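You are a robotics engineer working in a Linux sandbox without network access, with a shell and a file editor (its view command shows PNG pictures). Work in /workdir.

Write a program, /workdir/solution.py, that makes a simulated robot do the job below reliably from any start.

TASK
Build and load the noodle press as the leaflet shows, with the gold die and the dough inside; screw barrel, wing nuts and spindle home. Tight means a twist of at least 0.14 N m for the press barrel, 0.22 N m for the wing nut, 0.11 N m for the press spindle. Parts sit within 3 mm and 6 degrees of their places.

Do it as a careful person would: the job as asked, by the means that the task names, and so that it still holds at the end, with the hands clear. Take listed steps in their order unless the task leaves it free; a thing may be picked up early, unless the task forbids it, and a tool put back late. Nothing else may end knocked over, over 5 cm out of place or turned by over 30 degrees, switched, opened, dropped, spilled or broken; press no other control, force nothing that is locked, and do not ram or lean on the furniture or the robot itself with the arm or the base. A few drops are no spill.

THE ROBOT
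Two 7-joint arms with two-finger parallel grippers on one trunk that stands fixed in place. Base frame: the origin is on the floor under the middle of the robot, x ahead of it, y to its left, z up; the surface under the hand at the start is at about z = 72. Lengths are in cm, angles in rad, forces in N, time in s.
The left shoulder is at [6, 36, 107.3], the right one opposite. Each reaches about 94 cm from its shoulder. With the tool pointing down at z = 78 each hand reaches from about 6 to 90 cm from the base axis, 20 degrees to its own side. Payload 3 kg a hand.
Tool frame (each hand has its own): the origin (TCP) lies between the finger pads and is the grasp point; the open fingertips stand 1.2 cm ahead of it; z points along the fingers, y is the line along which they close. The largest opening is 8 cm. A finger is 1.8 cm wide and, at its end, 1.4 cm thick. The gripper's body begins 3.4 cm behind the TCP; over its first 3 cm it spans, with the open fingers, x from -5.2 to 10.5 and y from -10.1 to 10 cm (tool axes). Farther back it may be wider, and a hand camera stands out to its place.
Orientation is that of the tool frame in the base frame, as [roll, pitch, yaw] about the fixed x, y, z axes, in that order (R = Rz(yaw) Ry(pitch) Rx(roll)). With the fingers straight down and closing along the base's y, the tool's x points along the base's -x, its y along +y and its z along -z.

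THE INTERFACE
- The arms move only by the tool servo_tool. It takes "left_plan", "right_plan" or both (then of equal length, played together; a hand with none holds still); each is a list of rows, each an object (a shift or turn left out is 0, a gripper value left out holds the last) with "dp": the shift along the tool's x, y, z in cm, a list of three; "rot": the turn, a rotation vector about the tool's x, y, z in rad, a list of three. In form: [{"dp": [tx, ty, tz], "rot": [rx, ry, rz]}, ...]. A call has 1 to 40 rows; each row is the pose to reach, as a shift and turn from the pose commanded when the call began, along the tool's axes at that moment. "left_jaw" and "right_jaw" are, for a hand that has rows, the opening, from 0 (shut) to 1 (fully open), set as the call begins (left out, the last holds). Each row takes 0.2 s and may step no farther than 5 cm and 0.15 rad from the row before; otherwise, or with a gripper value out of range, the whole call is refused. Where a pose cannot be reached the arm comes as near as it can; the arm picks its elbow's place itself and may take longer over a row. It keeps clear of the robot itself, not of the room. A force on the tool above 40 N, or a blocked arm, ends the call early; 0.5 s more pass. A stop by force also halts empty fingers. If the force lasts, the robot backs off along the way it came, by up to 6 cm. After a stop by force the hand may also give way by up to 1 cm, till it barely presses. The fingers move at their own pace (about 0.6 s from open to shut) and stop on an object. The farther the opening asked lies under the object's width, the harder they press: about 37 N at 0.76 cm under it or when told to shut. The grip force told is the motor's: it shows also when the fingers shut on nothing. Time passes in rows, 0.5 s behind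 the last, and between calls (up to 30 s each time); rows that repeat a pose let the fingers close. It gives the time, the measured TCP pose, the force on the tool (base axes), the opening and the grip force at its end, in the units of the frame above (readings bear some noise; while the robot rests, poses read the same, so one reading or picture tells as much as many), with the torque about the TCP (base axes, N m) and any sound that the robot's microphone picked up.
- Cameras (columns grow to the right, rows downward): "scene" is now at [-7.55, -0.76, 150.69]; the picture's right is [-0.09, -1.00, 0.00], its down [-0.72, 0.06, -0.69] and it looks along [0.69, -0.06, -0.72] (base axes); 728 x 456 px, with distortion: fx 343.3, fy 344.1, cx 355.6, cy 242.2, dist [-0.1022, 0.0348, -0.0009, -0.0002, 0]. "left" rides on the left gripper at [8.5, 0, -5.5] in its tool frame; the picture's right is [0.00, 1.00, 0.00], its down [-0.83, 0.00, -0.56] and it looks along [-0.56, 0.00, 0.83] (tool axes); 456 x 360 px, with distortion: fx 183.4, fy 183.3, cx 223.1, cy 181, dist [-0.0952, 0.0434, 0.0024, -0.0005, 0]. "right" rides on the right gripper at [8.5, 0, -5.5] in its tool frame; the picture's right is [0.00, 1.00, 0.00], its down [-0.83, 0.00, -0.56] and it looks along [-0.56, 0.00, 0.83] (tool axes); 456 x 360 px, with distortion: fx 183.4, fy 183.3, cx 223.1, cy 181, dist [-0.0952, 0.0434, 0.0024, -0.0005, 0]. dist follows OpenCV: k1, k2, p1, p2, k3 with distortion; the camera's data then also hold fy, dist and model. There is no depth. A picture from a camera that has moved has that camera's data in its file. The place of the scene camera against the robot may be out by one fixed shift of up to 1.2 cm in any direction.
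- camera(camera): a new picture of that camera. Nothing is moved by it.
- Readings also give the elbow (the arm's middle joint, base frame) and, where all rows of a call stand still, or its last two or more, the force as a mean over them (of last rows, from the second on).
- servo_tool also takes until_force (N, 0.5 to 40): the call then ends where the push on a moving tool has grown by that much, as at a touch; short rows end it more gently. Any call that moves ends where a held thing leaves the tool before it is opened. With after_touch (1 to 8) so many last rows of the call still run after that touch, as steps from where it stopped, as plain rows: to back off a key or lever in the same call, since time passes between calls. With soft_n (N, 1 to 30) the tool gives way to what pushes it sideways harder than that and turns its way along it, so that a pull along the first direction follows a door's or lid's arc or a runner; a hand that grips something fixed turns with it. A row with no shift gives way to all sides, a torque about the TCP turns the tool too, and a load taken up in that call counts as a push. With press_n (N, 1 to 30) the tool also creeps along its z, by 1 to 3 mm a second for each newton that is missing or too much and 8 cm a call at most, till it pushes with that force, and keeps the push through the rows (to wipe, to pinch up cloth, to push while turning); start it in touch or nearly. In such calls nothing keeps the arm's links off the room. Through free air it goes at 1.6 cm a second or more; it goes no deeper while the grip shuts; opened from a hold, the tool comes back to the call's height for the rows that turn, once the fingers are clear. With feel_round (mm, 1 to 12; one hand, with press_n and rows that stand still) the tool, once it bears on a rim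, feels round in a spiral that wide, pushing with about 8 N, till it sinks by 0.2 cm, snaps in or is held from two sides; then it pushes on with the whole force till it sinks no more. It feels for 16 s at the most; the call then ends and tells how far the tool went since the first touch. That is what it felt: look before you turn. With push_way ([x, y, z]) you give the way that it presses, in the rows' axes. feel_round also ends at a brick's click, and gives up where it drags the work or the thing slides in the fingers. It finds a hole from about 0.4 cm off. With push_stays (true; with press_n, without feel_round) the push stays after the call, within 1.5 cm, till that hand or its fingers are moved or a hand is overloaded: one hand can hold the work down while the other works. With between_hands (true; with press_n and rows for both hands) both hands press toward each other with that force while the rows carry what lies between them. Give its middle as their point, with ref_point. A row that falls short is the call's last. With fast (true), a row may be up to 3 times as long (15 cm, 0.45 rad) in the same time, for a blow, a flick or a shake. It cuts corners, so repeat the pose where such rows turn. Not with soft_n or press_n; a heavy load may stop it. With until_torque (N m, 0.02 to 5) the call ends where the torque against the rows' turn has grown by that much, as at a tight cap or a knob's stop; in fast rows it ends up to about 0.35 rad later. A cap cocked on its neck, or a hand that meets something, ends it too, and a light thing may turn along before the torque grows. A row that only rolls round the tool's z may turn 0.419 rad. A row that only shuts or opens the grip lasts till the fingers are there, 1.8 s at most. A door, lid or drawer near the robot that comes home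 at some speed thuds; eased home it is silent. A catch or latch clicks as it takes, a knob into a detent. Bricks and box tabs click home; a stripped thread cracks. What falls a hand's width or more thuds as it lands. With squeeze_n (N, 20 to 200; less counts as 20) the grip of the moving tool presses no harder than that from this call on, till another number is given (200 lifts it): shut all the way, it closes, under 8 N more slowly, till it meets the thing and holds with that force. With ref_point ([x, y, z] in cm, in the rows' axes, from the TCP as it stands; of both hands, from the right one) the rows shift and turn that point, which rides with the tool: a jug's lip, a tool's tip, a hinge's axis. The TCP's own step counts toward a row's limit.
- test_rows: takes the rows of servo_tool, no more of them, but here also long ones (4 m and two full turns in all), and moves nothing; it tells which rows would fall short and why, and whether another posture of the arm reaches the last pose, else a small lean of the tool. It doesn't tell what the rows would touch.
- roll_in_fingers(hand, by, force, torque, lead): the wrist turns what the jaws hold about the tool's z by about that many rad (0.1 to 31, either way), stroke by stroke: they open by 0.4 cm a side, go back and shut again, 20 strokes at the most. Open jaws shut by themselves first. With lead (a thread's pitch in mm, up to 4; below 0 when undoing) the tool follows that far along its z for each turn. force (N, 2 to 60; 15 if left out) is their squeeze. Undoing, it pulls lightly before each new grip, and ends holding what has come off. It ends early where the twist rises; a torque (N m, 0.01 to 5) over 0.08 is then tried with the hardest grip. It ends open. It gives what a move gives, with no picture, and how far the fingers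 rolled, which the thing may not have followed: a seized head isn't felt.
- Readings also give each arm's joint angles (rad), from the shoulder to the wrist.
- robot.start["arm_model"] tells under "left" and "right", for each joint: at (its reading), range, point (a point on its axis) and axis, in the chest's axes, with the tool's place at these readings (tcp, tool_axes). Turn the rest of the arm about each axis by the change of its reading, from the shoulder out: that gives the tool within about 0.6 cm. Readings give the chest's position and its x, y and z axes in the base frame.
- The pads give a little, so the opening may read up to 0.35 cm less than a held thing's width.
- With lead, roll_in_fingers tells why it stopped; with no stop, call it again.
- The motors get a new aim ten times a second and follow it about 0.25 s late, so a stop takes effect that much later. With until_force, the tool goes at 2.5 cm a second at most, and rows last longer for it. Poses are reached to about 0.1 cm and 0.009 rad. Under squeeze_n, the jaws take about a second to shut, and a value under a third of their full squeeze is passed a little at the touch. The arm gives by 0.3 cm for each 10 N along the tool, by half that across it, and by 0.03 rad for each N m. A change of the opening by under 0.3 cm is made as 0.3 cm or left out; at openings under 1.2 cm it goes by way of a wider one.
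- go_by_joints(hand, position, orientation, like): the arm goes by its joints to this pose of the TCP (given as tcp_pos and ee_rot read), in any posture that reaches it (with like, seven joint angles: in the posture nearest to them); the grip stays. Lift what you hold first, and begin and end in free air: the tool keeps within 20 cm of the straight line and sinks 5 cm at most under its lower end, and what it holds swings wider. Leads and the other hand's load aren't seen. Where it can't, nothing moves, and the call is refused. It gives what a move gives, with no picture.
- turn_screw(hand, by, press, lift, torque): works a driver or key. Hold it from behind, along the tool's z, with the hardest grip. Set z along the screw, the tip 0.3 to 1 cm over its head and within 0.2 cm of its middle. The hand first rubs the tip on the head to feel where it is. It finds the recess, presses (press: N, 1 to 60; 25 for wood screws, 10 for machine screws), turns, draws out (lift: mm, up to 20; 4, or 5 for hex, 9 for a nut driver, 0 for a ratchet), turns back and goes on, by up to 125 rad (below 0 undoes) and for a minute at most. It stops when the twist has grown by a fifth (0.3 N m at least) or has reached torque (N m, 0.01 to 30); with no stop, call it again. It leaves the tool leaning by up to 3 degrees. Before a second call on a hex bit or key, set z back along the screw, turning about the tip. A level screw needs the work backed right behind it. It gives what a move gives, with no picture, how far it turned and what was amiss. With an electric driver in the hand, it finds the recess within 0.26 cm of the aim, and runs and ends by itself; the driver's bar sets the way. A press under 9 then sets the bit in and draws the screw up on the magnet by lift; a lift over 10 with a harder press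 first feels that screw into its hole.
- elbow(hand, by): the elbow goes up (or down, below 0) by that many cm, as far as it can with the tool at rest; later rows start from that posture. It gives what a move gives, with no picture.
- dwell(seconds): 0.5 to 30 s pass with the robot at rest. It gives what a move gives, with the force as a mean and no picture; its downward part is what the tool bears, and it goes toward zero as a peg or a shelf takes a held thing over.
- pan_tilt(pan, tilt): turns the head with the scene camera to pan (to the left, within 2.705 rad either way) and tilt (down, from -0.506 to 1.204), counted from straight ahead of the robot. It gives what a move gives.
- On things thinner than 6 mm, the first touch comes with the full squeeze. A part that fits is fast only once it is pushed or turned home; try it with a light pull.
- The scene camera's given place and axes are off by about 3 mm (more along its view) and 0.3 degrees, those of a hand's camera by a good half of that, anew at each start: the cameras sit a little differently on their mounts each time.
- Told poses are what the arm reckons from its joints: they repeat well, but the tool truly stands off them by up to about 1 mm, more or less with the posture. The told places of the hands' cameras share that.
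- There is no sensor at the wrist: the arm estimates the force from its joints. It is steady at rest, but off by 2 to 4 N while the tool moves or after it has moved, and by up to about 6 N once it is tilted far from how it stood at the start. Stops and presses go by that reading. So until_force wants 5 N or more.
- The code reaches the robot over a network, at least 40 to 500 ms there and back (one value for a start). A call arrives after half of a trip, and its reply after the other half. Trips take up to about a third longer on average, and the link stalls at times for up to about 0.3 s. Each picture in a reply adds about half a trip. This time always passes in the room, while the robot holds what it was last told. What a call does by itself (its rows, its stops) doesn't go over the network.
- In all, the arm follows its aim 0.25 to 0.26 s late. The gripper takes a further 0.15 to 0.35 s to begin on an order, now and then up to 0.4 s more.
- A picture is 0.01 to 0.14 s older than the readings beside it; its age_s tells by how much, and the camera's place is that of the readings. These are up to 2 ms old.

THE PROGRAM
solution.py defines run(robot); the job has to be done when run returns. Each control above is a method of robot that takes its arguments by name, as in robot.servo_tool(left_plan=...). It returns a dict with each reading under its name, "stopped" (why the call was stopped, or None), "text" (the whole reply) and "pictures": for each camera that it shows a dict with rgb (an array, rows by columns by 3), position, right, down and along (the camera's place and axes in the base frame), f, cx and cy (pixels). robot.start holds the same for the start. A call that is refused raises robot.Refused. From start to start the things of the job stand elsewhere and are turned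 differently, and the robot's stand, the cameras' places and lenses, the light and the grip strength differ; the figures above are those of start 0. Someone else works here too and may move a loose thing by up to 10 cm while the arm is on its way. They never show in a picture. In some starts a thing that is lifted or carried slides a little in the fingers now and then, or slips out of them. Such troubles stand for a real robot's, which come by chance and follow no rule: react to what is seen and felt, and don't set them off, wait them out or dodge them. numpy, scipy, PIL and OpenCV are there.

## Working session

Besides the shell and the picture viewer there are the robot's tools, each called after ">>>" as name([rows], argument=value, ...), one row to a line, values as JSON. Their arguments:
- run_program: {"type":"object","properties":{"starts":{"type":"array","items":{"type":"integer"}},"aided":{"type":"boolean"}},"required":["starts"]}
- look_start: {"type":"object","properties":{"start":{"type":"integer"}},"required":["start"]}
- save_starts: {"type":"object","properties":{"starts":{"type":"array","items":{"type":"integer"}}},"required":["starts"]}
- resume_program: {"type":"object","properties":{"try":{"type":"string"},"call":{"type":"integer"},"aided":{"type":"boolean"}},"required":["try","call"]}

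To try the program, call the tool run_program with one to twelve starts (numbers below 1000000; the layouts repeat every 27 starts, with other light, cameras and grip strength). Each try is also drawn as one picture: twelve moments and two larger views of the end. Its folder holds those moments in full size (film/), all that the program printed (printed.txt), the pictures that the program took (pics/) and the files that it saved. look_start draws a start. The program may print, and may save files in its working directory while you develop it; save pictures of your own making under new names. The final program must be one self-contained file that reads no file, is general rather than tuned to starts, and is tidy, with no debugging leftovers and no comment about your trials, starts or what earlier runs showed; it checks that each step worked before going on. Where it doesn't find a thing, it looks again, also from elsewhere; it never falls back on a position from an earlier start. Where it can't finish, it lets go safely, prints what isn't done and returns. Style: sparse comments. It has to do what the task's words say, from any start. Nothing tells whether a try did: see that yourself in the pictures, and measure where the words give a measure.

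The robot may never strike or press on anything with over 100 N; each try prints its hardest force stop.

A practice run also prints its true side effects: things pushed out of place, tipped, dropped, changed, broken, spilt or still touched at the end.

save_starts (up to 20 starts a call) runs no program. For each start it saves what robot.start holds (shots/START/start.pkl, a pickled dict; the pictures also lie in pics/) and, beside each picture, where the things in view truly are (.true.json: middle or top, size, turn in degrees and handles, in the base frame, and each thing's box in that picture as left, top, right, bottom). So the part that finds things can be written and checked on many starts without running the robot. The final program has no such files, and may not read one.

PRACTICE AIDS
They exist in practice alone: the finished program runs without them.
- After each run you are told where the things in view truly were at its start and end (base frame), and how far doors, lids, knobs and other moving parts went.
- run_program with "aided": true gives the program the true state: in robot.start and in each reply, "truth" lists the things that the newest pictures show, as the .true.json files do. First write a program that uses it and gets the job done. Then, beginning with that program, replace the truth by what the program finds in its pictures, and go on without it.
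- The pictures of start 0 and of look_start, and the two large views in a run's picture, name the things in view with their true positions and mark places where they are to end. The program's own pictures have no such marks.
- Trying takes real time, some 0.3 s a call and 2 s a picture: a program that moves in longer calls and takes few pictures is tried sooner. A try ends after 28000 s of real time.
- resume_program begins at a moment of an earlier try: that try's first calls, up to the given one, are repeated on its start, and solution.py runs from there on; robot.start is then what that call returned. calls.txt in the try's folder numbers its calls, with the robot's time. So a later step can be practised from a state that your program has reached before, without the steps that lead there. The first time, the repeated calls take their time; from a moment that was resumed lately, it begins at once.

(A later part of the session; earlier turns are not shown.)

```bash
cd /workdir && cat src/30_body.py src/40_planning.py
```

```text
# ---------------------------------------------------------------- the arm's reach and bulk

SIDES = {'right': 1, 'left': -1}
UPPER_ARM, FOREARM, WRIST_OFFSET, WRIST_BACK = 32.66, 39.28, 8.8, 20.7
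ROLL_RANGE = (-3.45, 1.9)
TIP = 1.25
PALM = np.array([(0, y, z, r) for y in np.linspace(-8.3, 8.3, 9) for z, r in ((-5.3, 2.0), (-8.0, 2.3))]
                + [(x, y, -4.3, 0.9) for x in (-1, 1) for y in (-9.2, 9.2)]
                + [(-3.7, 0, -6, 2), (9.4, 0, -6.2, 1.9), (3.5, 0, -8.8, 1), (5.3, 0, -8, 1), (7.1, 0, -7.2, 1)]
                + [(0, 0, z, 4.6) for z in (-13, -16.5, -20.5, -25)] + [(0, y, -12.7, 2.6) for y in (-6.5, 6.5)])
FINGER = np.array([(x, y, z, 0.45) for x in (-0.45, 0.45) for y in (0.45, 0.95) for z in (0.8, 0.0)]
                  + [(0, 1.1, -1.2, 0.95), (0, 1.6, -2.5, 1.05)])
TIPS = np.array([(x, y, TIP, 0) for x in (-0.9, 0.9) for y in (0, 1.4)])


def paired(balls, opening):
    """Both fingers' balls at each opening."""
    one = balls + np.multiply.outer(np.asarray(opening) / 2, [0, 1, 0, 0])[..., None, :]
    return np.concatenate([one, one * [1, -1, 1, 1]], -2)


def placed(T, balls):
    centres = carry(T, balls[..., :3])
    return np.concatenate([centres, np.broadcast_to(balls[..., 3:], centres.shape[:-1] + (1,))], -1)


def posture(hand, T):
    """For tool poses: the reach to spare, the last joint's angle and the balls of wrist and forearm."""
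    side = SIDES[hand]
    shoulder = np.array([6, -36 * side, 107.3])
    x, z = T[..., :3, 0], T[..., :3, 2]
    joint = T[..., :3, 3] - WRIST_BACK * z
    back = unit(across(shoulder - joint, z))
    for settled in (False, True):
        wrist = joint + WRIST_OFFSET * back
        span, line = norm(wrist - shoulder), unit(wrist - shoulder)
        bend = np.arccos(np.clip((span ** 2 + FOREARM ** 2 - UPPER_ARM ** 2) / (2 * span * FOREARM), -1, 1)) + 0.21
        forearm = np.cos(bend)[..., None] * line - np.sin(bend)[..., None] * unit(across(Z, line))
        if not settled:
            back = -unit(across(forearm + line, z))
    in_plane = np.hypot(dot(line, back), dot(line, z))
    pitch = np.arctan2(-dot(line, back), dot(line, z)) - np.arccos(np.clip(np.cos(bend) / in_plane, -1, 1))
    roll = wrap(side * np.arctan2(dot(np.cross(back, x), z), dot(back, x)) + 0.785) - 0.785
    spare = np.minimum.reduce([UPPER_ARM + FOREARM - 0.15 - span, 10 * (pitch + 0.45),
                               10 * (roll - ROLL_RANGE[0]), 10 * (ROLL_RANGE[1] - roll)])
    inner = side * np.cross(z, back)
    links = [(wrist - b * back + i * inner - f * forearm, r) for b, i, f, r in (
        (4.4, 0, 0, 5.0), (0, 0, 0, 5.4), (0, 4, 0, 5.6), (0, 8, 0, 5.2), (0, 8.5, 6, 3.6), (0, 8.5, 11, 3.4),
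        (0, 6, 17, 4.4), (0, 0, 23, 6.2), (0, 0, 31, 6.2))]
    balls = np.stack([np.concatenate([c, np.full(c.shape[:-1] + (1,), r)], -1) for c, r in links], -2)
    return spare, roll, balls


# ---------------------------------------------------------------- choosing grasps and resting places

FIXED = ('board', 'rails', 'block', 'leaflet', 'stand')
ROUND = ('cup', 'die', 'barrel', 'dough', 'piston', 'spindle')
BARS = ('bridge', 'yoke')
SEAT_HEIGHT = {'cup': 2.8, 'bridge': 7.4, 'die': 8.1, 'barrel': 10.5, 'dough': 10.2, 'piston': 13.3, 'yoke': 16.2,
               'nut': 17.85, 'spindle': 18.5}

# axis: the part's axis along which the fingers close (None: across a round part); rise: the TCP above the anchor
Hold = namedtuple('Hold', 'axis anchor rise width opening use cost pinch', defaults=('', 0, False))
STANDING_HOLDS = {
    'cup': [Hold(None, (0, 0, 0), 1.0, 5.5, 7.4, 'seat')],
    'bridge': [Hold(Y, (x, 0, 0), 0.6, 5.8, 7.6, '', abs(x)) for x in (0, -2.5, 2.5, -4.5, 4.5)]
    + [Hold(Y, (0, y, 0), 0.65, 1.75, 2.5, 'seat', 0, True) for y in (-2.03, 2.03)],
    'die': [Hold(None, (0, 0, 0), 1.05, 3.6, 5.2, 'seat')],
    'barrel': [Hold(None, (0, 0, 0), 2.3, 4.0, 6.0, 'seat'), Hold(None, (0, 0, 0), 2.8, 5.3, 7.0, '', 9)],
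    'dough': [Hold(None, (0, 0, 0), 1.0, 2.75, 4.6, 'seat')],
    'piston': [Hold(None, (0, 0, 0), 1.5, 1.68, 3.6, 'seat'), Hold(None, (0, 0, 0), 0.0, 3.2, 4.8, '', 4)],
    'yoke': [Hold(Y, (x, 0, 0), 0.8, 3.0, 4.6, 'seat' if abs(x) < 3 else '', abs(x)) for x in (0, -2.5, 2.5, -5, 5, -7, 7)],
    'nut': [Hold(X, (0, 0, 0), 0.85, 3.8, 5.2, 'seat')],
    'spindle': [Hold(None, (0, 0, 2.35), 0.45, 4.2, 6.2, 'seat')],
}
LYING_HOLDS = {
    'cup': [Hold(None, (0, 0, 0.6), 0.2, 5.3, 7.4, 'tip up')],
    'bridge': [Hold(Z, (x, 0, -0.3), 2.0, 1.0, 3.0) for x in (-3.5, 3.5)],
    'die': [Hold(None, (0, 0, 0.3), 0.2, 3.6, 5.2, 'tip up')],
    'barrel': [Hold(None, (0, 0, 1.2), 0.2, 4.0, 6.2, 'tip up')],
    'dough': [Hold(None, (0, 0, 0.4), 0.1, 2.75, 4.6, 'tip up')],
    'piston': [Hold(None, (0, 0, 1.0), 0.1, 1.68, 3.8, 'tip up'), Hold(None, (0, 0, -0.7), 0.2, 3.2, 4.8, '', 2)],
    'yoke': [Hold(Z, (0, 0, 0), 1.0, 1.2, 3.2)],
    'nut': [Hold(Z, (0, 0, -0.25), 0.0, 1.56, 4.0), Hold(X, (0, 0, 0.75), 0.0, 3.7, 5.2, 'tip up', 3)],
    'spindle': [Hold(None, (0, 0, 2.45), 0.1, 4.2, 6.2, 'tip up', 1), Hold(None, (0, 0, 0.3), 0.4, 1.0, 3.4),
                Hold(Z, (0, 0, 2.35), 1.95, 1.6, 3.8, '', 6)],
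}
Grasp = namedtuple('Grasp', 'hand T hold opening in_hand cost')
Move = namedtuple('Move', 'grasp place cost')


def standing(part):
    return abs(part.up[2]) > 0.7


def floor_height(points, world):
    """The height of the table, board or stand base under each point."""
    height = np.full(points.shape[:-1], TABLE)
    for thing in world:
        if thing.kind in ('board', 'stand'):
            plate = thing.shape.solids[0]
            local = carry(plate.to_local @ inv(thing.T), points)
            top = carry(thing.T, plate.corners)[:, 2].max()
            height = np.where((np.abs(local[..., :2]) < plate.half[:2] + 0.1).all(-1), np.maximum(height, top), height)
    return height


def tip_room(T, openings, world):
    tips = np.concatenate([placed(T, paired(TIPS, o))[..., :3] for o in openings], -2)
    return (tips[..., 2] - floor_height(tips, world)).min(-1)


def bulk(hand, T):
    spare, _, arm = posture(hand, T)
    return spare, np.concatenate([placed(T, PALM), arm], -2)


def room(balls, world):
    """Clearance from the things and the table."""
    return np.minimum(clearance(balls, world), (balls[..., 2] - balls[..., 3]).min(-1) - TABLE)


def strain(hand, T, opening, world):
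    """How awkward each tool pose is; infinite where it is out of reach or touches something."""
    cost = np.full(len(T), np.inf)
    spare, balls = bulk(hand, T)
    ok = np.flatnonzero(spare > 0)
    if len(ok):
        gap = room(balls[ok], world)
        fingers = placed(T[ok], paired(FINGER, np.broadcast_to(opening, len(T))[ok]))
        play = clearance(fingers, [t for t in world if t.kind != 'board'])
        cost[ok] = np.where((gap < 0.3) | (play < 0.05), np.inf,
                            5 * (1.5 - gap).clip(0) + 25 * (0.8 - gap).clip(0) + 12 * (0.6 - play).clip(0)
                            + 2 * (2 - spare[ok]).clip(0))
    return cost


def grasp_poses(part, hold, pitches, turn_step, twists=(0,), backs=(0,)):
    """Tool poses for one hold, with the twist of the fingers against the part, the pitch and the shortfall."""
    axis = part.T[:3, 2]
    upward = axis * np.sign(axis[2]) if standing(part) else Z
    if hold.axis is None and standing(part):
        closings, twists = unit(across(level(np.arange(0, 2 * np.pi - 0.01, turn_step)), upward)), (0,)
    else:
        along = np.cross(Z, axis) if hold.axis is None else part.T[:3, :3] @ hold.axis
        closings = np.outer([1, -1], unit(across(along, upward)))
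    index, twist, pitch, back = (a.ravel() for a in np.meshgrid(range(len(closings)), twists, pitches, backs))
    y = np.einsum('nij,nj->ni', turn(np.outer(twist, Z)), closings[index])
    z = np.einsum('nij,nj->ni', turn(y * pitch[:, None]), -unit(across(Z, y)))
    p = carry(part.T, np.array([hold.anchor], float)) + hold.rise * upward - back[:, None] * unit(across(z, Z))
    return pose(p, np.stack([np.cross(y, z), y, z], -1)), twist, pitch, back


def grasps(part, world, hands, use=None, fine=False, most=40):
    """The workable grasps of a part, best first. With use, only those for seating it or for tipping it up."""
    found = []
    for hold in (STANDING_HOLDS if standing(part) else LYING_HOLDS)[part.kind]:
        if hold.use != use and (use or hold.pinch):
            continue
        pitches = np.radians([0] if use == 'seat' else [-51, -47, -43, 43, 47, 51] if use else
                             np.arange(-50, 51, 2.5 if fine else 12.5))
        twists = np.radians(np.arange(-45, 46, 3)) if fine and part.kind in ('nut', 'spindle', 'yoke') else (0,)
        T, twist, pitch, back = grasp_poses(part, hold, pitches, np.radians(3 if fine else 15), twists,
                                            (0, 0.5) if fine else (0,))
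        opening = np.minimum(hold.opening + 1.5 * np.abs(twist), 8)
        lift = (0.08 - tip_room(T, (opening, hold.width), world)).clip(0)
        T[:, 2, 3] += lift
        anchor = carry(part.T, np.array([hold.anchor], float))[0]
        lowest_tip = placed(T, paired(TIPS, hold.width))[..., 2].min(-1)
        too_high = (lowest_tip - anchor[2] - max(0, hold.rise - 1.1) + 0.3).clip(0)
        base = hold.cost + 4 * np.abs(pitch) * (not use) + 14 * np.abs(twist) + 8 * back + 3 * lift + 15 * too_high
        keep = np.flatnonzero((too_high < 0.55) & ((use != 'tip up') | (T[:, :3, 2] @ part.T[:3, 2] < 0)))
        for hand in hands:
            cost = base[keep] + strain(hand, T[keep], opening[keep], world)
            order = np.argsort(cost)[:min(most, np.isfinite(cost).sum())]
            if not len(order):
                continue
            way = shifted(T[keep[order], None], np.outer([0, 1.2, 2.5, 5], Z))
            wide = np.repeat(opening[keep[order], None], 4, 1)
            free = np.isfinite(strain(hand, way.reshape(-1, 4, 4), wide.ravel(), world)).reshape(-1, 4)
            free &= clearance(placed(way, PALM), [part]) > 0.1
            free &= hold.pinch | (clearance(placed(way, paired(FINGER, wide)), [part]) > -0.1)
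            for i in order[free.all(1)]:
                k = keep[i]
                gripped = pose(anchor) @ spin(twist[k]) @ pose(-anchor) @ part.T
                found.append(Grasp(hand, T[k], hold, opening[k], inv(T[k]) @ gripped, cost[i]))
    return sorted(found, key=lambda g: g.cost)


def any_grasps(part, world):
    found = grasps(part, world, SIDES)
    if not found or found[0].cost > 12:
        found = sorted(found + grasps(part, world, SIDES, fine=True), key=lambda g: g.cost)
    return found


def seats(kind, stand, stud=0.0):
    """The poses in which a part sits right on the stand."""
    turns = np.array([0, np.pi]) if kind in BARS else np.arange(48) * np.pi / 24
    return stand.T @ pose([stud, 0, SEAT_HEIGHT[kind]]) @ spin(turns)


def finished_press(stand):
    return [Thing(kind, seats(kind, stand)[0]) for kind in ('cup', 'bridge', 'barrel', 'yoke')]


def seat_strain(hand, in_hand, width, targets, world):
    """How awkward it is to bring the held part down to each target, as far as the fingers go."""
    T = targets @ inv(in_hand)
    things = [t for t in world if t.kind not in ('cup', 'die', 'barrel', 'dough', 'piston') or norm(t.p - targets[0, :3, 3]) > 8]
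    rise = np.clip(95 - T[0, 2, 3], 1, 9)
    return np.max([strain(hand, shifted(T, h * Z), width + 0.8, things) for h in (0.7, rise / 2, rise)], 0)


def seating_hands(kind, targets, world):
    """The hands that can best seat this kind of part."""
    sample = Thing(kind, targets[0])
    costs = dict.fromkeys(SIDES, np.inf)
    for hold, hand in itertools.product([h for h in STANDING_HOLDS[kind] if h.use == 'seat'], SIDES):
        for T in grasp_poses(sample, hold, [0], np.pi)[0]:
            costs[hand] = min(costs[hand], seat_strain(hand, inv(T) @ sample.T, hold.width, targets, world).min())
    return [hand for hand in SIDES if costs[hand] < min(costs.values()) + 3]


def resting_poses(part, world, upright):
    """Where the part could be put down, and a cost for each pose."""
    headings = spin(np.arange(24) * np.pi / 12)
    R = part.T[:3, :3]
    if upright:
        R = turn(swing(R[:, 2], Z)) @ R
        headings = headings @ spin(-heading(R))
    if part.kind == 'spindle' and upright:
        block = next(t for t in world if t.kind == 'block')
        return shifted(headings @ pose(R=R), block.p + 4.0 * Z), np.zeros(24)
    board = next(t for t in world if t.kind == 'board')
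    others = [t for t in world if t is not board]
    grid = np.array([(x, y, 0) for x in np.arange(-29, 29.1, 1.45) for y in np.arange(-12.5, 7, 1.3)])
    spots = carry(board.T, grid) - (part.shape.corners @ R.T)[:, 2].min() * Z
    spots = spots[clearance(np.c_[spots, np.full(len(spots), 2.0)][:, None], others) > 0]
    poses = shifted(headings @ pose(R=R), spots[:, None])
    hull = part.shape.hull[::2]
    outline = carry(poses[:, :1] if part.kind in ROUND and upright else poses, hull[(hull @ R.T)[:, 2] < 1.5])
    edge = (board.shape.solids[0].half[:2] - np.abs(carry(inv(board.T), outline))[..., :2]).min((-1, -2))
    gap = clearance(np.concatenate([outline, np.full(outline.shape[:-1] + (1,), 0.4)], -1), others)
    overhang = 3.5 if part.kind in BARS else -0.8
    cost = np.where((gap < 0.4) | (edge < -overhang), np.inf, 3 * (2.4 - gap).clip(0) + 2 * (1.5 - edge).clip(0))
    cost = np.broadcast_to(cost + 0.08 * norm(spots - part.p)[:, None], poses.shape[:2])
    return poses[np.isfinite(cost)], cost[np.isfinite(cost)]


def following_grasps(kind, T, use, world):
    """The grasps for this use on a part resting at T, in the part's frame, with their openings."""
    sample, found = Thing(kind, T), []
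    for hold in (STANDING_HOLDS if standing(sample) else LYING_HOLDS)[kind]:
        if hold.use == use and hold.anchor[0] == 0:
            G = grasp_poses(sample, hold, np.radians([-47, 47] if use == 'tip up' else [0]), np.pi / 2)[0]
            G[:, 2, 3] += (0.08 - tip_room(G, (hold.width,), [t for t in world if t.kind == 'board'])).clip(0)
            found += [(inv(T) @ g, hold.opening) for g in G if use == 'seat' or g[:3, 2] @ T[:3, 2] < 0 < g[2, 0]]
    return found


def place_strain(grasp, poses, world, slants):
    """Tool poses that put the held part down, if need be slanted toward how it was taken, and how awkward each is."""
    cost, best = np.full(len(poses), np.inf), poses.copy()
    level_poses, centre = poses @ inv(grasp.in_hand), poses[:, :3, 3]
    lean = swing(level_poses[:, :3, 2], -Z)
    for slant in slants:
        T = pose(centre + 0.7 * slant * Z, turn(unit(lean) * slant)) @ pose(-centre) @ level_poses
        drop = (0.03 - tip_room(T, (grasp.opening, grasp.hold.width), world)).clip(0)
        T[:, 2, 3] += drop
        here = strain(grasp.hand, T, grasp.opening, world) + 16 * slant + np.where(drop > 0.7, np.inf, 10 * drop)
        best[here < cost], cost = T[here < cost], np.minimum(cost, here)
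        if np.min(cost) < 2:
            break
    return best, cost + 3 * norm(lean)


def plan_move(part, world, options, upright, follow=None, future=()):
    """The best way to put the part down elsewhere. follow: the hands and the use of the grasp that is to come next."""
    later = [*world, *future]
    poses, base = resting_poses(part, later, upright) if options else ([], None)
    if not len(poses):
        return None
    nexts = list(itertools.product(follow[0], following_grasps(part.kind, poses[0], follow[1], world))) if follow else []
    if nexts:
        near = np.any([posture(hand, poses @ G)[0] > 0.5 for hand, (G, _) in nexts], 0)
        poses, base = poses[near], base[near]
    slants = (0, 0.13, 0.26) if upright and part.kind != 'spindle' else (0,)
    best, tried, after = None, [], np.full(len(poses), np.nan if nexts else 0.0)
    for grasp in options:
        if not len(poses) or len(tried) >= 10 or best and (grasp.cost > best.cost - 4 or len(tried) >= 4):
            break
        if any(g.hand == grasp.hand and g.hold is grasp.hold and g.T[2, :3] @ grasp.T[2, :3] > 0.995
               and (part.kind in ROUND and standing(part) or g.T[:3, 1] @ grasp.T[:3, 1] > 0.9) for g in tried):
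            continue
        tried.append(grasp)
        spare, roll, _ = posture(grasp.hand, poses @ inv(grasp.in_hand))
        cost = grasp.cost + base + 0.8 * np.abs(roll - posture(grasp.hand, grasp.T)[1])
        order = np.flatnonzero(spare > -1)[np.argsort(cost[spare > -1])][:1500]
        for batch in np.split(order, range(150, len(order), 300)):
            if not len(batch) or best and cost[batch[0]] > best.cost - 4:
                break
            new = batch[np.isnan(after[batch])]
            if len(new):
                after[new] = np.min([strain(hand, poses[new] @ G, opening, later) for hand, (G, opening) in nexts], 0)
            batch = batch[np.isfinite(after[batch])]
            if len(batch):
                T, total = place_strain(grasp, poses[batch], world, slants)
                total += cost[batch] + after[batch]
                if total.min() < (best.cost if best else np.inf):
                    best = Move(grasp, T[total.argmin()], total.min())
    return best


def plan_step(part, world, hands, targets, future=()):
    """The next thing to do with a part: a grasp to seat it (no place), or a move that brings that nearer."""
    if part.up[2] > 0.997 and targets is not None:
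        for grasp in grasps(part, world, hands, 'seat')[:12]:
            if grasp.cost < 22 and np.isfinite(seat_strain(grasp.hand, grasp.in_hand, grasp.hold.width, targets, world)).any():
                return Move(grasp, None, grasp.cost)
    if part.up[2] < -0.7 or part.kind in BARS and not standing(part):
        return None
    if standing(part):
        upright, use = True, 'seat'
    else:
        move = plan_move(part, world, grasps(part, world, SIDES, 'tip up'), True, (hands, 'seat'), future)
        if move and move.cost < 30:
            return move
        upright, use = False, 'tip up'
    options = any_grasps(part, world)
    return (plan_move(part, world, options, upright, (hands, use), future)
            or plan_move(part, world, options, upright, (list(SIDES), use), future))


def stand_strain(stand):
    """How hard it is for the right hand to work over the stand's middle, and for either hand over its studs."""
    def spare(hand, x, z):
        return posture(hand, tool(carry(stand.T, np.array([[x, 0, z]]))[0], 0.0))[0]

    studs = min(max(spare(hand, x, 21) for hand in SIDES) for x in (-POST, POST))
    return 25 * max(0, 1.0 - spare('right', 0, 23.5)) + 25 * max(0, 0.45 - studs)


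def plan_shift(stand, home, world, part=None):
    """Plans to lift the stand by one post and slide it, so that it is in reach and the part can be grasped."""
    others = [t for t in world if t is not stand]
    options = grasps(part, [t for t in others if t is not part], SIDES, fine=True, most=700) if part else []
    balls = np.array([bulk(g.hand, g.T)[1] for g in options[:1500]])
    base = np.array([g.cost for g in options[:1500]])
    rim = stand.shape.hull[stand.shape.hull[:, 2] < 1.3]
    loose = [t for t in others if t.kind != 'board']

    def rim_gap(T):
        return clearance(placed(T, np.c_[rim, np.zeros(len(rim))])[None], loose)[0]

    def worth(T):
        moved = Thing('stand', T)
        cost = stand_strain(moved) + np.clip(6 * (norm(T[:3, 3] - home) - 4.6), 0, 6 if part else 30)
        if part:
            gap = clearance(balls, [moved]) if len(balls) else np.zeros(0)
            cost += np.min(base + 5 * (1.5 - gap).clip(0) + 25 * (0.9 - gap).clip(0) + 30 * (gap < 0.4), initial=99)
        return cost

    best, least = None, worth(stand.T) - 3
    for end in (-1, 1):
        post, pivot = carry(stand.T, np.array([[end * POST, 0, 15.2], [-end * 10, 0, 15.2]]))
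        T = tool(post, np.arange(24) * np.pi / 12)
        grips = [(strain(hand, T, 3.2, others) + np.abs(posture(hand, T)[1] + 0.8) * 0.3, hand) for hand in SIDES]
        costs, hand = min(grips, key=lambda g: g[0].min())
        for dx, dy in itertools.product((0, -2, -4, -6), np.arange(-9, 9.1, 1.0)) if np.isfinite(costs.min()) else ():
            step = np.array([dx, dy, 0.0])
            motion = pose(post + step, turn(swing(unit(post - pivot), unit(post + step - pivot)))) @ pose(-post)
            grip = T[costs.argmin()]
            if rim_gap(motion @ stand.T) < min(0.5, rim_gap(stand.T) - 0.1) or posture(hand, motion @ grip)[0] < 0.3:
                continue
            cost = worth(motion @ stand.T) + 0.4 * abs(dy) + 1.2 * abs(dx)
            if cost < least:
                best, least = Move(Grasp(hand, grip, None, 3.2, inv(grip) @ stand.T, 0), motion @ grip, cost), cost
    return best
```

```bash
cd /workdir && cat src/50_view.py src/55_find.py src/60_hand.py
```

```text
# ---------------------------------------------------------------- pictures

# log(R/G), log(G/B) and log brightness, and their spreads, once the board has been scaled to BOARD_RGB
BOARD_RGB = np.array([140, 160, 80])
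TINTS = {
    'green': (-0.13, 0.62, 4.8, 0.03, 0.05, 0.35), 'wood': (0.21, 0.67, 4.85, 0.035, 0.055, 0.35),
    'pale': (0.08, 0.43, 5.15, 0.04, 0.06, 0.22), 'steel': (0.04, 0.47, 4.7, 0.09, 0.15, 0.5),
    'black': (0.05, 0.3, 3.5, 0.1, 0.18, 0.35), 'red': (1.0, 0.45, 4.4, 0.33, 0.13, 0.4),
    'gold': (0.3, 1.2, 4.5, 0.11, 0.27, 0.45), 'blue': (-0.32, -0.06, 4.05, 0.17, 0.13, 0.35),
    'yellow': (0.16, 0.79, 5.0, 0.04, 0.06, 0.22), 'orange': (0.6, 1.25, 4.3, 0.09, 0.3, 0.3),
    'teal': (-0.58, 0.42, 4.6, 0.16, 0.06, 0.25)}
METAL = ('steel', 'pale', 'black')
LOOKS = {'board': ('green',), 'stand': ('pale',), 'bridge': ('red',), 'yoke': ('teal',), 'cup': ('blue',),
         'piston': ('orange',), 'die': ('gold',), 'spindle': ('black',), 'ribbon die': ('pale',), 'barrel': METAL,
         'dough': ('yellow',), 'nut': METAL, 'leaflet': METAL}
TONES = np.array([[0.33, 1, 0], [0.33, -1, 0.8], [0.33, 0, -0.8]], np.float32)
FAINT_EDGE = 3.5
PALM_SLOPE = 0.68
# share: the part of the outline that the pictures bear out; sight: how much outline they show
Fit = namedtuple('Fit', 'thing share sight')


def lookup(image, uv):
    flat = uv.astype(np.float32).reshape(len(uv), -1, 2)
    return cv2.remap(image, flat, None, cv2.INTER_LINEAR).reshape(*uv.shape[:-1], -1)


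class Lens:
    """What has been learnt about a hand's camera: how it sits off its told place, and its colour gains."""

    def __init__(self):
        self.offset, self.gain, self.calibrated = np.zeros(3), np.ones(3), False


class View:
    def __init__(self, picture, tool_pose, opening, lens):
        self.picture, self.tool, self.lens = picture, tool_pose, lens
        self.axes = np.array([picture['right'], picture['down'], picture['along']], float)
        self.size = np.array([picture['rgb'].shape[1], int(picture['cy'] + PALM_SLOPE * picture['fy'])])
        self.fingers = [Thing('finger', tool_pose @ spin(a) @ pose([0, opening / 2, 0])) for a in (0, np.pi)]

    @property
    def eye(self):
        return self.picture['position'] + self.tool[:3, :3] @ self.lens.offset

    def smoothed(self, sigma):
        return cv2.GaussianBlur((self.picture['rgb'] * self.lens.gain).astype(np.float32), (0, 0), sigma)

    @cached_property
    def slopes(self):
        tones = self.smoothed(0.7) @ TONES
        return [cv2.Sobel(tones, cv2.CV_32F, dx, 1 - dx, scale=1 / 8) for dx in (1, 0)]

    @cached_property
    def grain(self):
        """The edges' direction as a doubled angle, weighted by how plain they are."""
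        gx, gy = self.slopes
        xx, yy, xy = dot(gx, gx), dot(gy, gy), dot(gx, gy)
        return cv2.GaussianBlur(np.dstack([xx - yy, 2 * xy]) / (xx + yy + FAINT_EDGE ** 2)[..., None], (0, 0), 0.8)

    @cached_property
    def tints(self):
        r, g, b = np.moveaxis(np.log(self.smoothed(0.7) + 12), -1, 0)
        features = np.dstack([r - g, g - b, (r + g + b) / 3])
        odds = {name: (1 + dot(*[(features - np.float32(t[:3])) / np.float32(t[3:])] * 2) / 8) ** -5.5 / np.float32(np.prod(t[3:]))
                for name, t in TINTS.items()}
        total = sum(odds.values()) + 1e-3
        return {name: (odd / total).astype(np.float16) for name, odd in odds.items()}

    def likeness(self, kind):
        return sum(self.tints[name].astype(np.float32) for name in LOOKS[kind])

    def project(self, points):
        local = (points - self.eye) @ self.axes.T
        depth = np.maximum(local[..., 2], 0.5)
        x, y = np.clip(local[..., 0] / depth, -3, 3), np.clip(local[..., 1] / depth, -3, 3)
        r2 = np.minimum(x * x + y * y, 4)
        k1, k2, p1, p2, k3 = self.picture['dist']
        radial = 1 + r2 * (k1 + r2 * (k2 + r2 * k3))
        u = (x * radial + 2 * p1 * x * y + p2 * (r2 + 2 * x * x)) * self.picture['f'] + self.picture['cx']
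        v = (y * radial + 2 * p2 * x * y + p1 * (r2 + 2 * y * y)) * self.picture['fy'] + self.picture['cy']
        return np.stack([u, v], -1)

    def sees(self, points, things):
        uv = self.project(points)
        seen = ((uv > 4) & (uv < self.size - 5)).all(1) & ((points - self.eye) @ self.axes[2] > 2)
        rays = unit(points - self.eye)
        for thing in things:
            near = np.flatnonzero(seen & (norm(across(thing.p - self.eye, rays)) < thing.shape.radius + 0.2))
            if len(near) and thing.kind != 'board':
                local = carry(inv(thing.T), np.vstack([self.eye, points[near]]))
                for solid in thing.shape.solids:
                    seen[near] &= ~solid.hides(local[1:], local[0], 0.1)
        return seen

    def outline(self, thing):
        """Indexes of the thing's edge points that would show as edges."""
        shape, eye = thing.shape, carry(inv(thing.T), self.eye[None])[0]
        rays = eye - shape.points
        front1, front2 = dot(shape.faces1, rays) > 0, dot(shape.faces2, rays) > 0
        index = np.flatnonzero((front1 != front2) | shape.sharp & front1)
        for solid in shape.solids:
            index = index[~solid.hides(shape.points[index], eye, -0.03)]
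        return index

    def edges(self, thing, index):
        """The pixels of edge points, the edges' normals there and how much each counts."""
        points = carry(thing.T, thing.shape.points[index])
        uv = self.project(points)
        along = (self.project(points + 0.02 * thing.shape.tangents[index] @ thing.T[:3, :3].T) - uv) / 0.02
        return points, uv, unit(along[:, ::-1] * [-1, 1]), np.minimum(norm(along) * thing.shape.lengths[index] / 4, 1.5)

    def crossings(self, uv, normals, reach):
        """Offsets and strengths of the picture's edges along each normal."""
        steps = np.arange(-reach, reach + 1.0)
        gx, gy = (lookup(slope, uv[:, None] + steps[:, None] * normals[:, None]) for slope in self.slopes)
        nx, ny = normals.T[..., None, None]
        rise, skew = norm(gx * nx + gy * ny), norm(gy * nx - gx * ny)
        before, here, after = rise[:, :-2], rise[:, 1:-1], rise[:, 2:]
        peak = (here > before) & (here >= after)
        offsets = steps[1:-1] + 0.5 * (before - after) / np.minimum(before - 2 * here + after, -1e-6) * peak
        return offsets, peak * here ** 2 / (here ** 2 + 4 * skew[:, 1:-1] ** 2 + FAINT_EDGE ** 2)

    def uncovered(self, things):
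        """A mask of the pixels that the known things and the gripper leave unexplained."""
        mask = np.ones(self.picture['rgb'].shape[:2], np.uint8)
        mask[self.size[1]:] = 0
        for thing in [*things, *self.fingers]:
            for solid in thing.shape.solids if thing.kind != 'board' else ():
                corners = carry(thing.T, solid.corners)
                corners = np.vstack([corners, (corners + np.roll(corners, 1, 0)) / 2])
                corners = corners[(corners - self.eye) @ self.axes[2] > 1]
                if len(corners) > 2:
                    cv2.fillConvexPoly(mask, cv2.convexHull(self.project(corners).round().astype(np.int32)), 0)
        return cv2.erode(mask, np.ones((3, 3), np.uint8)).astype(np.float32)


def moved(T, step):
    return pose(T[:3, 3] + step[..., :3], turn(step[..., 3:]) @ T[:3, :3])


def fit(thing, views, world, slack, spreads=(0.3, 0.15, 0.06, 0.0), basis=np.eye(3), bare=False):
    """Draws the thing's edges onto those of the pictures. slack: how far it may be off, along and about the basis."""
    frame = np.kron(np.eye(2), basis) * slack
    start, total, share, sight = thing.T, np.zeros(6), 0.0, 0.0
    for spread in spreads:
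        thing = Thing(thing.kind, moved(start, frame @ total))
        nudged = moved(start, (total + 1e-3 * np.eye(6)) @ frame.T)
        sets = []
        for view in views:
            index = view.outline(thing)
            index = index[view.sees(carry(thing.T, thing.shape.points[index]), [] if bare else [*world, *view.fingers])]
            if len(index) > 3:
                points, uv, normals, weights = view.edges(thing, index)
                rates = dot(view.project(carry(nudged, thing.shape.points[index])) - uv, normals).T / 1e-3
                sigma = 0.8 + spread * view.picture['f'] / norm(points - view.eye).mean()
                sets.append((rates, weights, sigma, *view.crossings(uv, normals, int(2.5 * sigma) + 2)))
        step = np.zeros(6)
        for _ in range(5):
            normal, pull, borne, sight = np.eye(6), -total, 0.0, 0.0
            for rates, weights, sigma, offsets, strengths in sets:
                odds = strengths * np.exp(-0.5 * ((offsets - (rates @ step)[:, None]) / sigma) ** 2)
                trust = weights / (odds.sum(1) + 0.25) / (2 * sigma ** 2)
                normal += rates.T @ (rates * (trust * odds.sum(1))[:, None])
                pull = pull + rates.T @ (trust * dot(odds, offsets))
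                borne, sight = borne + weights @ odds.max(1), sight + weights.sum()
            step, share = np.linalg.solve(normal, pull), borne / max(sight, 1e-6)
        total = total + step
    return Fit(Thing(thing.kind, moved(start, frame @ total)), share, sight)


# ---------------------------------------------------------------- finding things

GRID = np.stack(np.meshgrid(np.arange(55, 110, 0.5), np.arange(-64, 38, 0.5), [0], indexing='ij'), -1)[:, :, 0]
# the ways a thing can rest: the vertical in its own axes, the height of its middle and the odds against that way
RESTS = {
    'board': [(Z, 0.6, 0)], 'stand': [(Z, 0, 0)], 'ribbon die': [(Z, 0.5, 0)], 'die': [(Z, 0.5, 0)],
    'bridge': [(Z, 0.8, 0), (-Z, 0.8, 0.2)], 'yoke': [(Z, 0.6, 0), (Y, 1.5, 0.2)],
    'cup': [(Z, 1.8, 0), (-Z, 1.8, 0.15), ((0, 1, 0.07), 2.65, 0.15)],
    'barrel': [(Z, 2.9, 0), (-Z, 2.9, 0.15), ((0, 1, -0.13), 2.4, 0.15)],
    'dough': [(Z, 1.6, 0), (Y, 1.43, 0.15)],
    'piston': [(Z, 1.5, 0), (-Z, 1.5, 0.15), ((0, 1, -0.35), 1.35, 0.15)],
    'nut': [((0.34, 0.94, 0), 0.82, 0), ((-0.34, 0.94, 0), 0.82, 0), (Z, 1.05, 0.1), (-Z, 1.05, 0.15)],
    'spindle': [(Y, 1.93, 0), (-Z, 3.15, 0.15)],
}


def calibrate(views):
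    """Sets a camera's colour gains by the green board, and its place by the finger pads."""
    lens = views[0].lens
    r, g, b = pixels = np.vstack([v.picture['rgb'].reshape(-1, 3)[::5] for v in views]).T.astype(float)
    green = (g > r) & (g < 1.3 * r) & (g > 1.4 * b)
    if green.sum() < 500:
        raise Trouble('the green board is not in sight')
    lens.gain = BOARD_RGB / np.median(pixels[:, green], 1)
    pads = [fit(Thing('pads', v.tool), [v], [], [0.3] * 3 + [0] * 3, bare=True).thing for v in views]
    lens.offset = lens.offset - np.median([(inv(v.tool) @ p.T)[:3, 3] for v, p in zip(views, pads)], 0)
    lens.calibrated = True


def clue_maps(kind, views, known):
    return [np.dstack([v.grain, v.likeness(kind) - 0.35, np.ones_like(v.grain[..., 0])]) * v.uncovered(known)[..., None]
            for v in views]


def match(thing, shifts, views, maps):
    """For each shift of the thing, how well its edges and colour agree with the pictures."""
    shape, score, sight = thing.shape, np.zeros(len(shifts)), np.zeros(len(shifts))
    core = carry(thing.T, shape.core)
    for view, clues in zip(views, maps):
        if view.sees(core, []).any():
            index = view.outline(thing)
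            index = index[::1 + len(index) // (50 if len(shifts) > 1 else 500)]
            points, _, normals, weights = view.edges(thing, index)
            nx, ny = normals.T
            seen = lookup(clues, view.project(np.vstack([points, core]) + shifts[:, None]))
            rim, inside = seen[:, :len(points)], seen[:, len(points):]
            weights = weights / weights.sum()
            score += dot(rim[..., :2], np.c_[nx * nx - ny * ny, 2 * nx * ny]) @ weights
            score += 0.6 * inside[..., 2].mean(1)
            sight += rim[..., 3] @ weights
    return score / (sight + min(0.7, 0.2 * len(views)))


def top_view(views, maps, height):
    """How much each place of the grid looks like the kind, seen on a plane at this height above the table."""
    seen = sum(lookup(clues, v.project(GRID + (TABLE + height) * Z)) for v, clues in zip(views, maps))
    return (seen[..., 2] + 0.35 * seen[..., 3]) / (seen[..., 3] + 0.2 * min(len(views), 5))


def find_leaflet(views, known):
    """Finds the leaflet by the line along which its foot stands on the table."""
    heat, best, best_score = top_view(views, clue_maps('leaflet', views, known), 0), [], 120
    around = np.moveaxis(np.mgrid[-46:47, -46:47, :1], 0, -1)[:, :, 0] / 2
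    for yaw in np.radians(np.arange(-130, -49, 2)):
        along, back, _ = np.moveaxis(around @ turn(yaw * Z), -1, 0)
        scores = cv2.filter2D(heat, -1, (abs(along) < 21) * np.sign(back) * (abs(back) < 2.5), borderType=cv2.BORDER_CONSTANT)
        if scores.max() > best_score:
            foot = GRID[np.unravel_index(scores.argmax(), scores.shape)] + TABLE * Z
            best, best_score = [Thing('leaflet', pose(foot, turn(yaw * Z)))], scores.max()
    return best


def spots(kind, views, maps, near, within):
    """Places on the table where the pictures suggest this kind of thing."""
    heat = top_view(views, maps, 0.8 + RESTS[kind][0][1]) ** 2 * (GRID[..., 0] < 97)
    heat = cv2.GaussianBlur(heat, (0, 0), 0.6 * SHAPES[kind].radius, borderType=cv2.BORDER_CONSTANT)
    if near is not None:
        heat *= norm((GRID - near)[..., :2]) < within
    found, peak = [], heat.max()
    while len(found) < (6 if LOOKS[kind] is METAL else 3) and heat.max() > max(0.2 * peak, 0.003):
        found.append(GRID[np.unravel_index(heat.argmax(), heat.shape)])
        heat[norm(GRID - found[-1]) < max(3, 0.4 * SHAPES[kind].radius)] = 0
    return found


def nearest_rest(thing):
    rests = [(unit(np.array(up, float)), height, against) for up, height, against in RESTS[thing.kind]]
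    if thing.kind in ROUND:
        rests = [(np.r_[norm(up[:2]) * unit(thing.up[:2]), up[2]], height, against) for up, height, against in rests]
    return max(rests, key=lambda rest: rest[0] @ thing.up)


def footing(thing, world):
    """How far the thing floats above the floor, and the way in which the floor rises under it."""
    points = carry(thing.T, thing.shape.points)
    floor = floor_height(points, world)
    rise = across((floor - floor.mean()) @ (points - thing.p), Z)
    return (points[:, 2] - floor).min(), unit(rise) * (np.ptp(floor) > 0.1)


def laid_flat(thing, world):
    up, height, _ = nearest_rest(thing)
    z = thing.p[2] if thing.kind in BARS else floor_height(thing.p[None], world)[0] + height
    return Thing(thing.kind, pose([*thing.p[:2], z], turn(swing(thing.T[:3, :3] @ up, Z)) @ thing.T[:3, :3]))


def polish(starts, views, known, maps):
    """The best fit of a loose thing from these starts, lying flat or leaning, and its score."""
    kind, tried = starts[0].kind, []
    tilt = min(0.15, 0.7 / starts[0].shape.radius)

    def attempt(start, flat):
        slack = [0.4, 0.4, 0.4 * (kind in BARS), 0, 0, 0.15] if flat else [0.4, 0.4, 0.2, 0.1, 0.1, 0.15]
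        thing = fit(laid_flat(start, known) if flat else start, views, known, slack).thing
        gap, rise = footing(thing, known)
        against = nearest_rest(thing)[2] + (0 if flat else 0.02 if rise.any() or kind in BARS else 0.08)
        against += 0.25 * max(-0.15 - gap, (gap - 0.2) * (kind not in BARS), 0)
        tried.append((match(thing, np.zeros((1, 3)), views, maps)[0] - against, thing))

    def best():
        return max(tried, key=lambda t: t[0])[::-1]

    for start in starts:
        attempt(start, True)
    for start in {id(t): t for t in (best()[0], *starts[:3])}.values() if kind not in FIXED else ():
        attempt(start, False)
        rise = footing(start, known)[1]
        for angle in (0.15, 0.3, 0.5) if rise.any() and kind not in BARS else ():
            leaning = Thing(kind, moved(laid_flat(start, known).T, np.r_[0, 0, 0, np.cross(rise, Z) * angle]))
            attempt(Thing(kind, shifted(leaning.T, -footing(leaning, known)[0] * Z)), False)
    for i, step in enumerate(np.random.default_rng(0).normal(size=(8 * (kind not in FIXED), 6))):
        attempt(Thing(kind, moved(best()[0].T, step * [0.3, 0.3, 0.1, tilt, tilt, tilt])), i % 2 == 0)
    return best()


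def find(kind, views, known, near=None, within=3.0):
    """The likeliest thing of this kind that the known things do not account for, and its score."""
    maps, radius, trials = clue_maps(kind, views, known), SHAPES[kind].radius, []
    steps = np.linspace(-1, 1, 9) * (0.9 + 0.25 * radius)
    shifts = np.array(list(itertools.product(steps, steps, (0, 0.7, 1.3) if kind in BARS else (0,))))
    blurs = [0.35 * (steps[1] - steps[0]) * v.picture['f'] / (v.eye[2] - TABLE) for v in views]
    soft = [cv2.GaussianBlur(m, (0, 0), b) * np.float32([np.hypot(1, b / 2)] * 2 + [1, 1]) for m, b in zip(maps, blurs)]
    for spot in spots(kind, views, maps, near, within):
        for up, height, against in RESTS[kind]:
            on_end = abs(up[2]) == 1
            count = 1 if on_end and kind in (*ROUND, 'ribbon die') else 48 if radius > 6 else 20
            start = pose(R=turn(swing(unit(np.array(up, float)), Z)))
            for yaw in -np.arange(max(count // 2, 1) if on_end else count) * 2 * np.pi / count:
                thing = Thing(kind, shifted(spin(yaw) @ start, spot + (floor_height(spot[None], known)[0] + height) * Z))
                scores = match(thing, shifts, views, soft)
                trials.append((scores.max() - against, Thing(kind, shifted(thing.T, shifts[scores.argmax()]))))
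    starts = [thing for _, thing in sorted(trials, key=lambda t: -t[0])[:5]]
    if radius > 6:
        starts = [fit(t, views, known, [2, 2, 0.3, 0.03, 0.03, 0.2], (0.08 * radius, 0.04 * radius)).thing for t in starts[:3]]
    return polish(starts, views, known, maps) if starts else (None, 0)


def furnishings(board):
    """The board with what is fixed on it."""
    if board.T[1, 0] > 0:
        board = Thing('board', board.T @ spin(np.pi))
    return [board, Thing('rails', board.T @ pose([-21.5, 5, 0])), Thing('block', board.T @ pose([26, 9.5, 0]))]


# ---------------------------------------------------------------- moving one hand

def bearing(hand, T, roll):
    """A tool pose as place, lean and yaw, with the yaw counted so that the last joint stays in its range."""
    lean = swing(-Z, T[:3, 2])
    expected = np.arctan2(T[1, 3] + 36 * SIDES[hand], T[0, 3] - 6) - SIDES[hand] * roll
    yaw = expected + wrap(heading(turn(-lean) @ T[:3, :3] @ DOWN) - expected)
    return np.r_[T[:3, 3], lean, yaw]


def leg(a, b, step, angle=0.135):
    d = b - a
    if norm(d[:6]) < 1e-9:
        angle *= 2.9
    count = int(np.ceil(max(norm(d[:3]) / step, (norm(d[3:]) + 0.15 * min(norm(d[3:6]), abs(d[6]))) / angle) - 1e-9))
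    rows = a + np.outer(np.arange(1, count + 1) / max(count, 1), d)
    return tool(rows[:, :3], rows[:, 6], rows[:, 3:6]) if count else np.zeros((0, 4, 4))


def routes(a, b):
    """Ways from a to b: up, across and down, the lowest first, and then the same drawn back toward the robot."""
    low = max(a[2], b[2])
    for drawn_back in (False, True):
        for height in [low] + [h for h in (80, 84, 88, 92, 95, 98, 101, 105) if h > low + 1]:
            start, end = np.r_[a[:2], height, a[3:]], np.r_[b[:2], height, b[3:]]
            between = [np.r_[min(60, a[0], b[0]), (a[1] + b[1]) / 2, height, 0, 0, 0, (a[6] + b[6]) / 2]] * drawn_back
            in_passing = norm(end[:3] - start[:3]) / 4.6 * 0.11 + 0.15
            extra = (b[6] - a[6]) - np.clip(b[6] - a[6], -in_passing, in_passing)
            if abs(extra) > 0.3 and not drawn_back:
                yield [a, start, start + np.eye(7)[6] * extra, end, b]
                yield [a, start, end - np.eye(7)[6] * extra, end, b]
            yield [a, start, *between, end, b]


class Hand:
    def __init__(self, cell, name):
        self.cell, self.name, self.lens = cell, name, Lens()
        self.load = self.grasp = None
        self.parked = False

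    def reading(self, key):
        return self.cell.reply[f'{self.name}_{key}']

    @property
    def T(self):
        return pose(self.reading('tcp_pos'), Rotation.from_euler('xyz', self.reading('ee_rot')).as_matrix())

    @property
    def p(self):
        return self.T[:3, 3]

    @property
    def opening(self):
        return self.reading('opening')

    @property
    def roll(self):
        return self.reading('joint angles')[6]

    @property
    def yaw(self):
        return bearing(self.name, self.T, self.roll)[6]

    @property
    def twist(self):
        """The torque against a clockwise turn."""
        return self.reading('ft_torque')[2]

    @property
    def held(self):
        return Thing(self.load.kind, self.T @ self.load.T)

    def look(self):
        picture = self.cell.robot.camera(camera=self.name)['pictures'][self.name]
        return View(picture, self.T, self.opening, self.lens)

    def check_hold(self):
        if self.load and (self.opening < self.grasp.hold.width - 0.75 or self.reading('grasp_force') < 0.8):
            raise Trouble(f'the {self.load.kind} slipped in the fingers')

    def send(self, shifts, turns, jaw=None, **options):
        """Plays rows given in the tool's axes. Returns why the call stopped, if it did."""
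        options[f'{self.name}_plan'] = [{'dp': list(map(float, d)), 'rot': list(map(float, w))} for d, w in zip(shifts, turns)]
        if jaw is not None:
            options[f'{self.name}_jaw'] = float(np.clip(jaw / 8, 0, 1))
        self.parked = False
        self.cell.reply = self.cell.robot.servo_tool(**options)
        return self.cell.reply['stopped']

    def play(self, poses, jaw=None, **options):
        """Goes through poses of the base frame."""
        while len(poses):
            rows = inv(self.T) @ poses[:40]
            turns = rotvec(rows)
            count = next((i for i in range(1, len(rows)) if norm(turns[i]) > 2.95), len(rows))
            stopped = self.send(rows[:count, :3, 3], turns[:count], jaw, **options)
            if stopped:
                return stopped
            poses, jaw = poses[count:], None
            if len(poses):
                poses = np.concatenate([self.between(poses[0], 4.6)[:-1], poses])
        return None

    def between(self, goal, step, angle=0.135):
        start = self.T
        d, w = goal[:3, 3] - start[:3, 3], rotvec(goal @ inv(start))
        rolls_only = norm(d) < 0.3 and norm(across(w, start[:3, 2])) < 0.02 and norm(w) > 0.3
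        count = int(np.ceil(max(norm(d) / step, norm(w) / (0.145 if rolls_only else angle), 1)))
        share = np.arange(1, count + 1)[:, None] / count
        return pose(start[:3, 3] + share * d, turn(share * w) @ start[:3, :3])

    def line(self, goal, step=3.0, jaw=None, **options):
        return self.play(self.between(goal, step), jaw, **options)

    def settle(self, goal, within=0.05):
        """Goes to a near pose and takes out what the joints' friction leaves."""
        for _ in range(4):
            if norm((self.p - goal[:3, 3])[:2]) < within and abs(self.p[2] - goal[2, 3]) < 0.15 \
                    and norm(rotvec(goal @ inv(self.T))) < within / 10:
                break
            self.line(goal, 1.5)

    def touch_down(self, goal, force=6.0, step=0.3):
        """Sinks toward the pose; true if something was met on the way."""
        return 'force' in (self.line(goal, step, until_force=force) or '')

    def set_jaw(self, opening, rows=2, **options):
        self.send(np.zeros((rows, 3)), np.zeros((rows, 3)), opening, **options)

    def gaps(self, poses, world):
        spare, balls = bulk(self.name, poses)
        extra = paired(FINGER, self.opening)
        if self.load:
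            hull = carry(self.load.T, self.load.shape.hull)
            extra = np.vstack([extra, np.c_[hull, np.full(len(hull), 0.3)]])
        gap = room(balls, world)
        return spare, gap, np.minimum(gap, room(placed(poses, extra), world))

    def route(self, goal, world):
        a, b = bearing(self.name, self.T, self.roll), bearing(self.name, goal, posture(self.name, goal)[1])
        ends = self.gaps(np.array([self.T, goal]), world)
        best, best_margin = None, -np.inf
        for way in routes(a, b):
            parts = [leg(p, q, 1.4, 0.09) for p, q in zip(way, way[1:])]
            poses = np.concatenate([goal[None], *parts])
            spare, bulk_gap, gap = self.gaps(poses, world)
            crossing = slice(1 + len(parts[0]), len(poses) - len(parts[-1]))
            short_hop = norm(a[:3] - b[:3]) < 8 and norm((a - b)[:2]) < 2 and norm((a - b)[3:]) < 0.2
            wanted = min(1.3, ends[2].min() - 0.3) if short_hop else 1.3
            margin = min(gap[crossing].min(initial=9) - wanted, bulk_gap.min() - min(0.5, ends[1].min() - 0.3),
                         (spare.min() - min(0, ends[0].min())) / 2 + 0.5)
            if margin > best_margin:
                best, best_margin = way, margin
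            if margin >= 0:
                break
        if best_margin < -1.0:
            raise Trouble('no free way for the hand')
        steps = [2.5] + [4.6] * (len(best) - 3) + [3.0]
        return np.concatenate([*(leg(p, q, s) for p, q, s in zip(best, best[1:], steps)), goal[None]][:-1] or [goal[None]])

    def go(self, goal, jaw=None):
        """Travels to the pose around everything that is known."""
        self.cell.make_way(self)
        for _ in range(3):
            stopped = self.play(self.route(goal, self.cell.obstacles()), jaw)
            self.check_hold()
            if stopped and 'left the tool' not in stopped:
                raise Trouble(f'the arm was stopped: {stopped}')
            if norm(self.p - goal[:3, 3]) < 1 and norm(rotvec(goal @ inv(self.T))) < 0.06:
                return
        raise Trouble('the arm did not get there')

    def park(self):
        side = SIDES[self.name]
        yaw = np.clip(side * self.yaw, -2.0, 2.9) * side
        self.play(self.route(tool([38, -47 * side, 101], yaw), self.cell.obstacles()))
        self.parked = True
```

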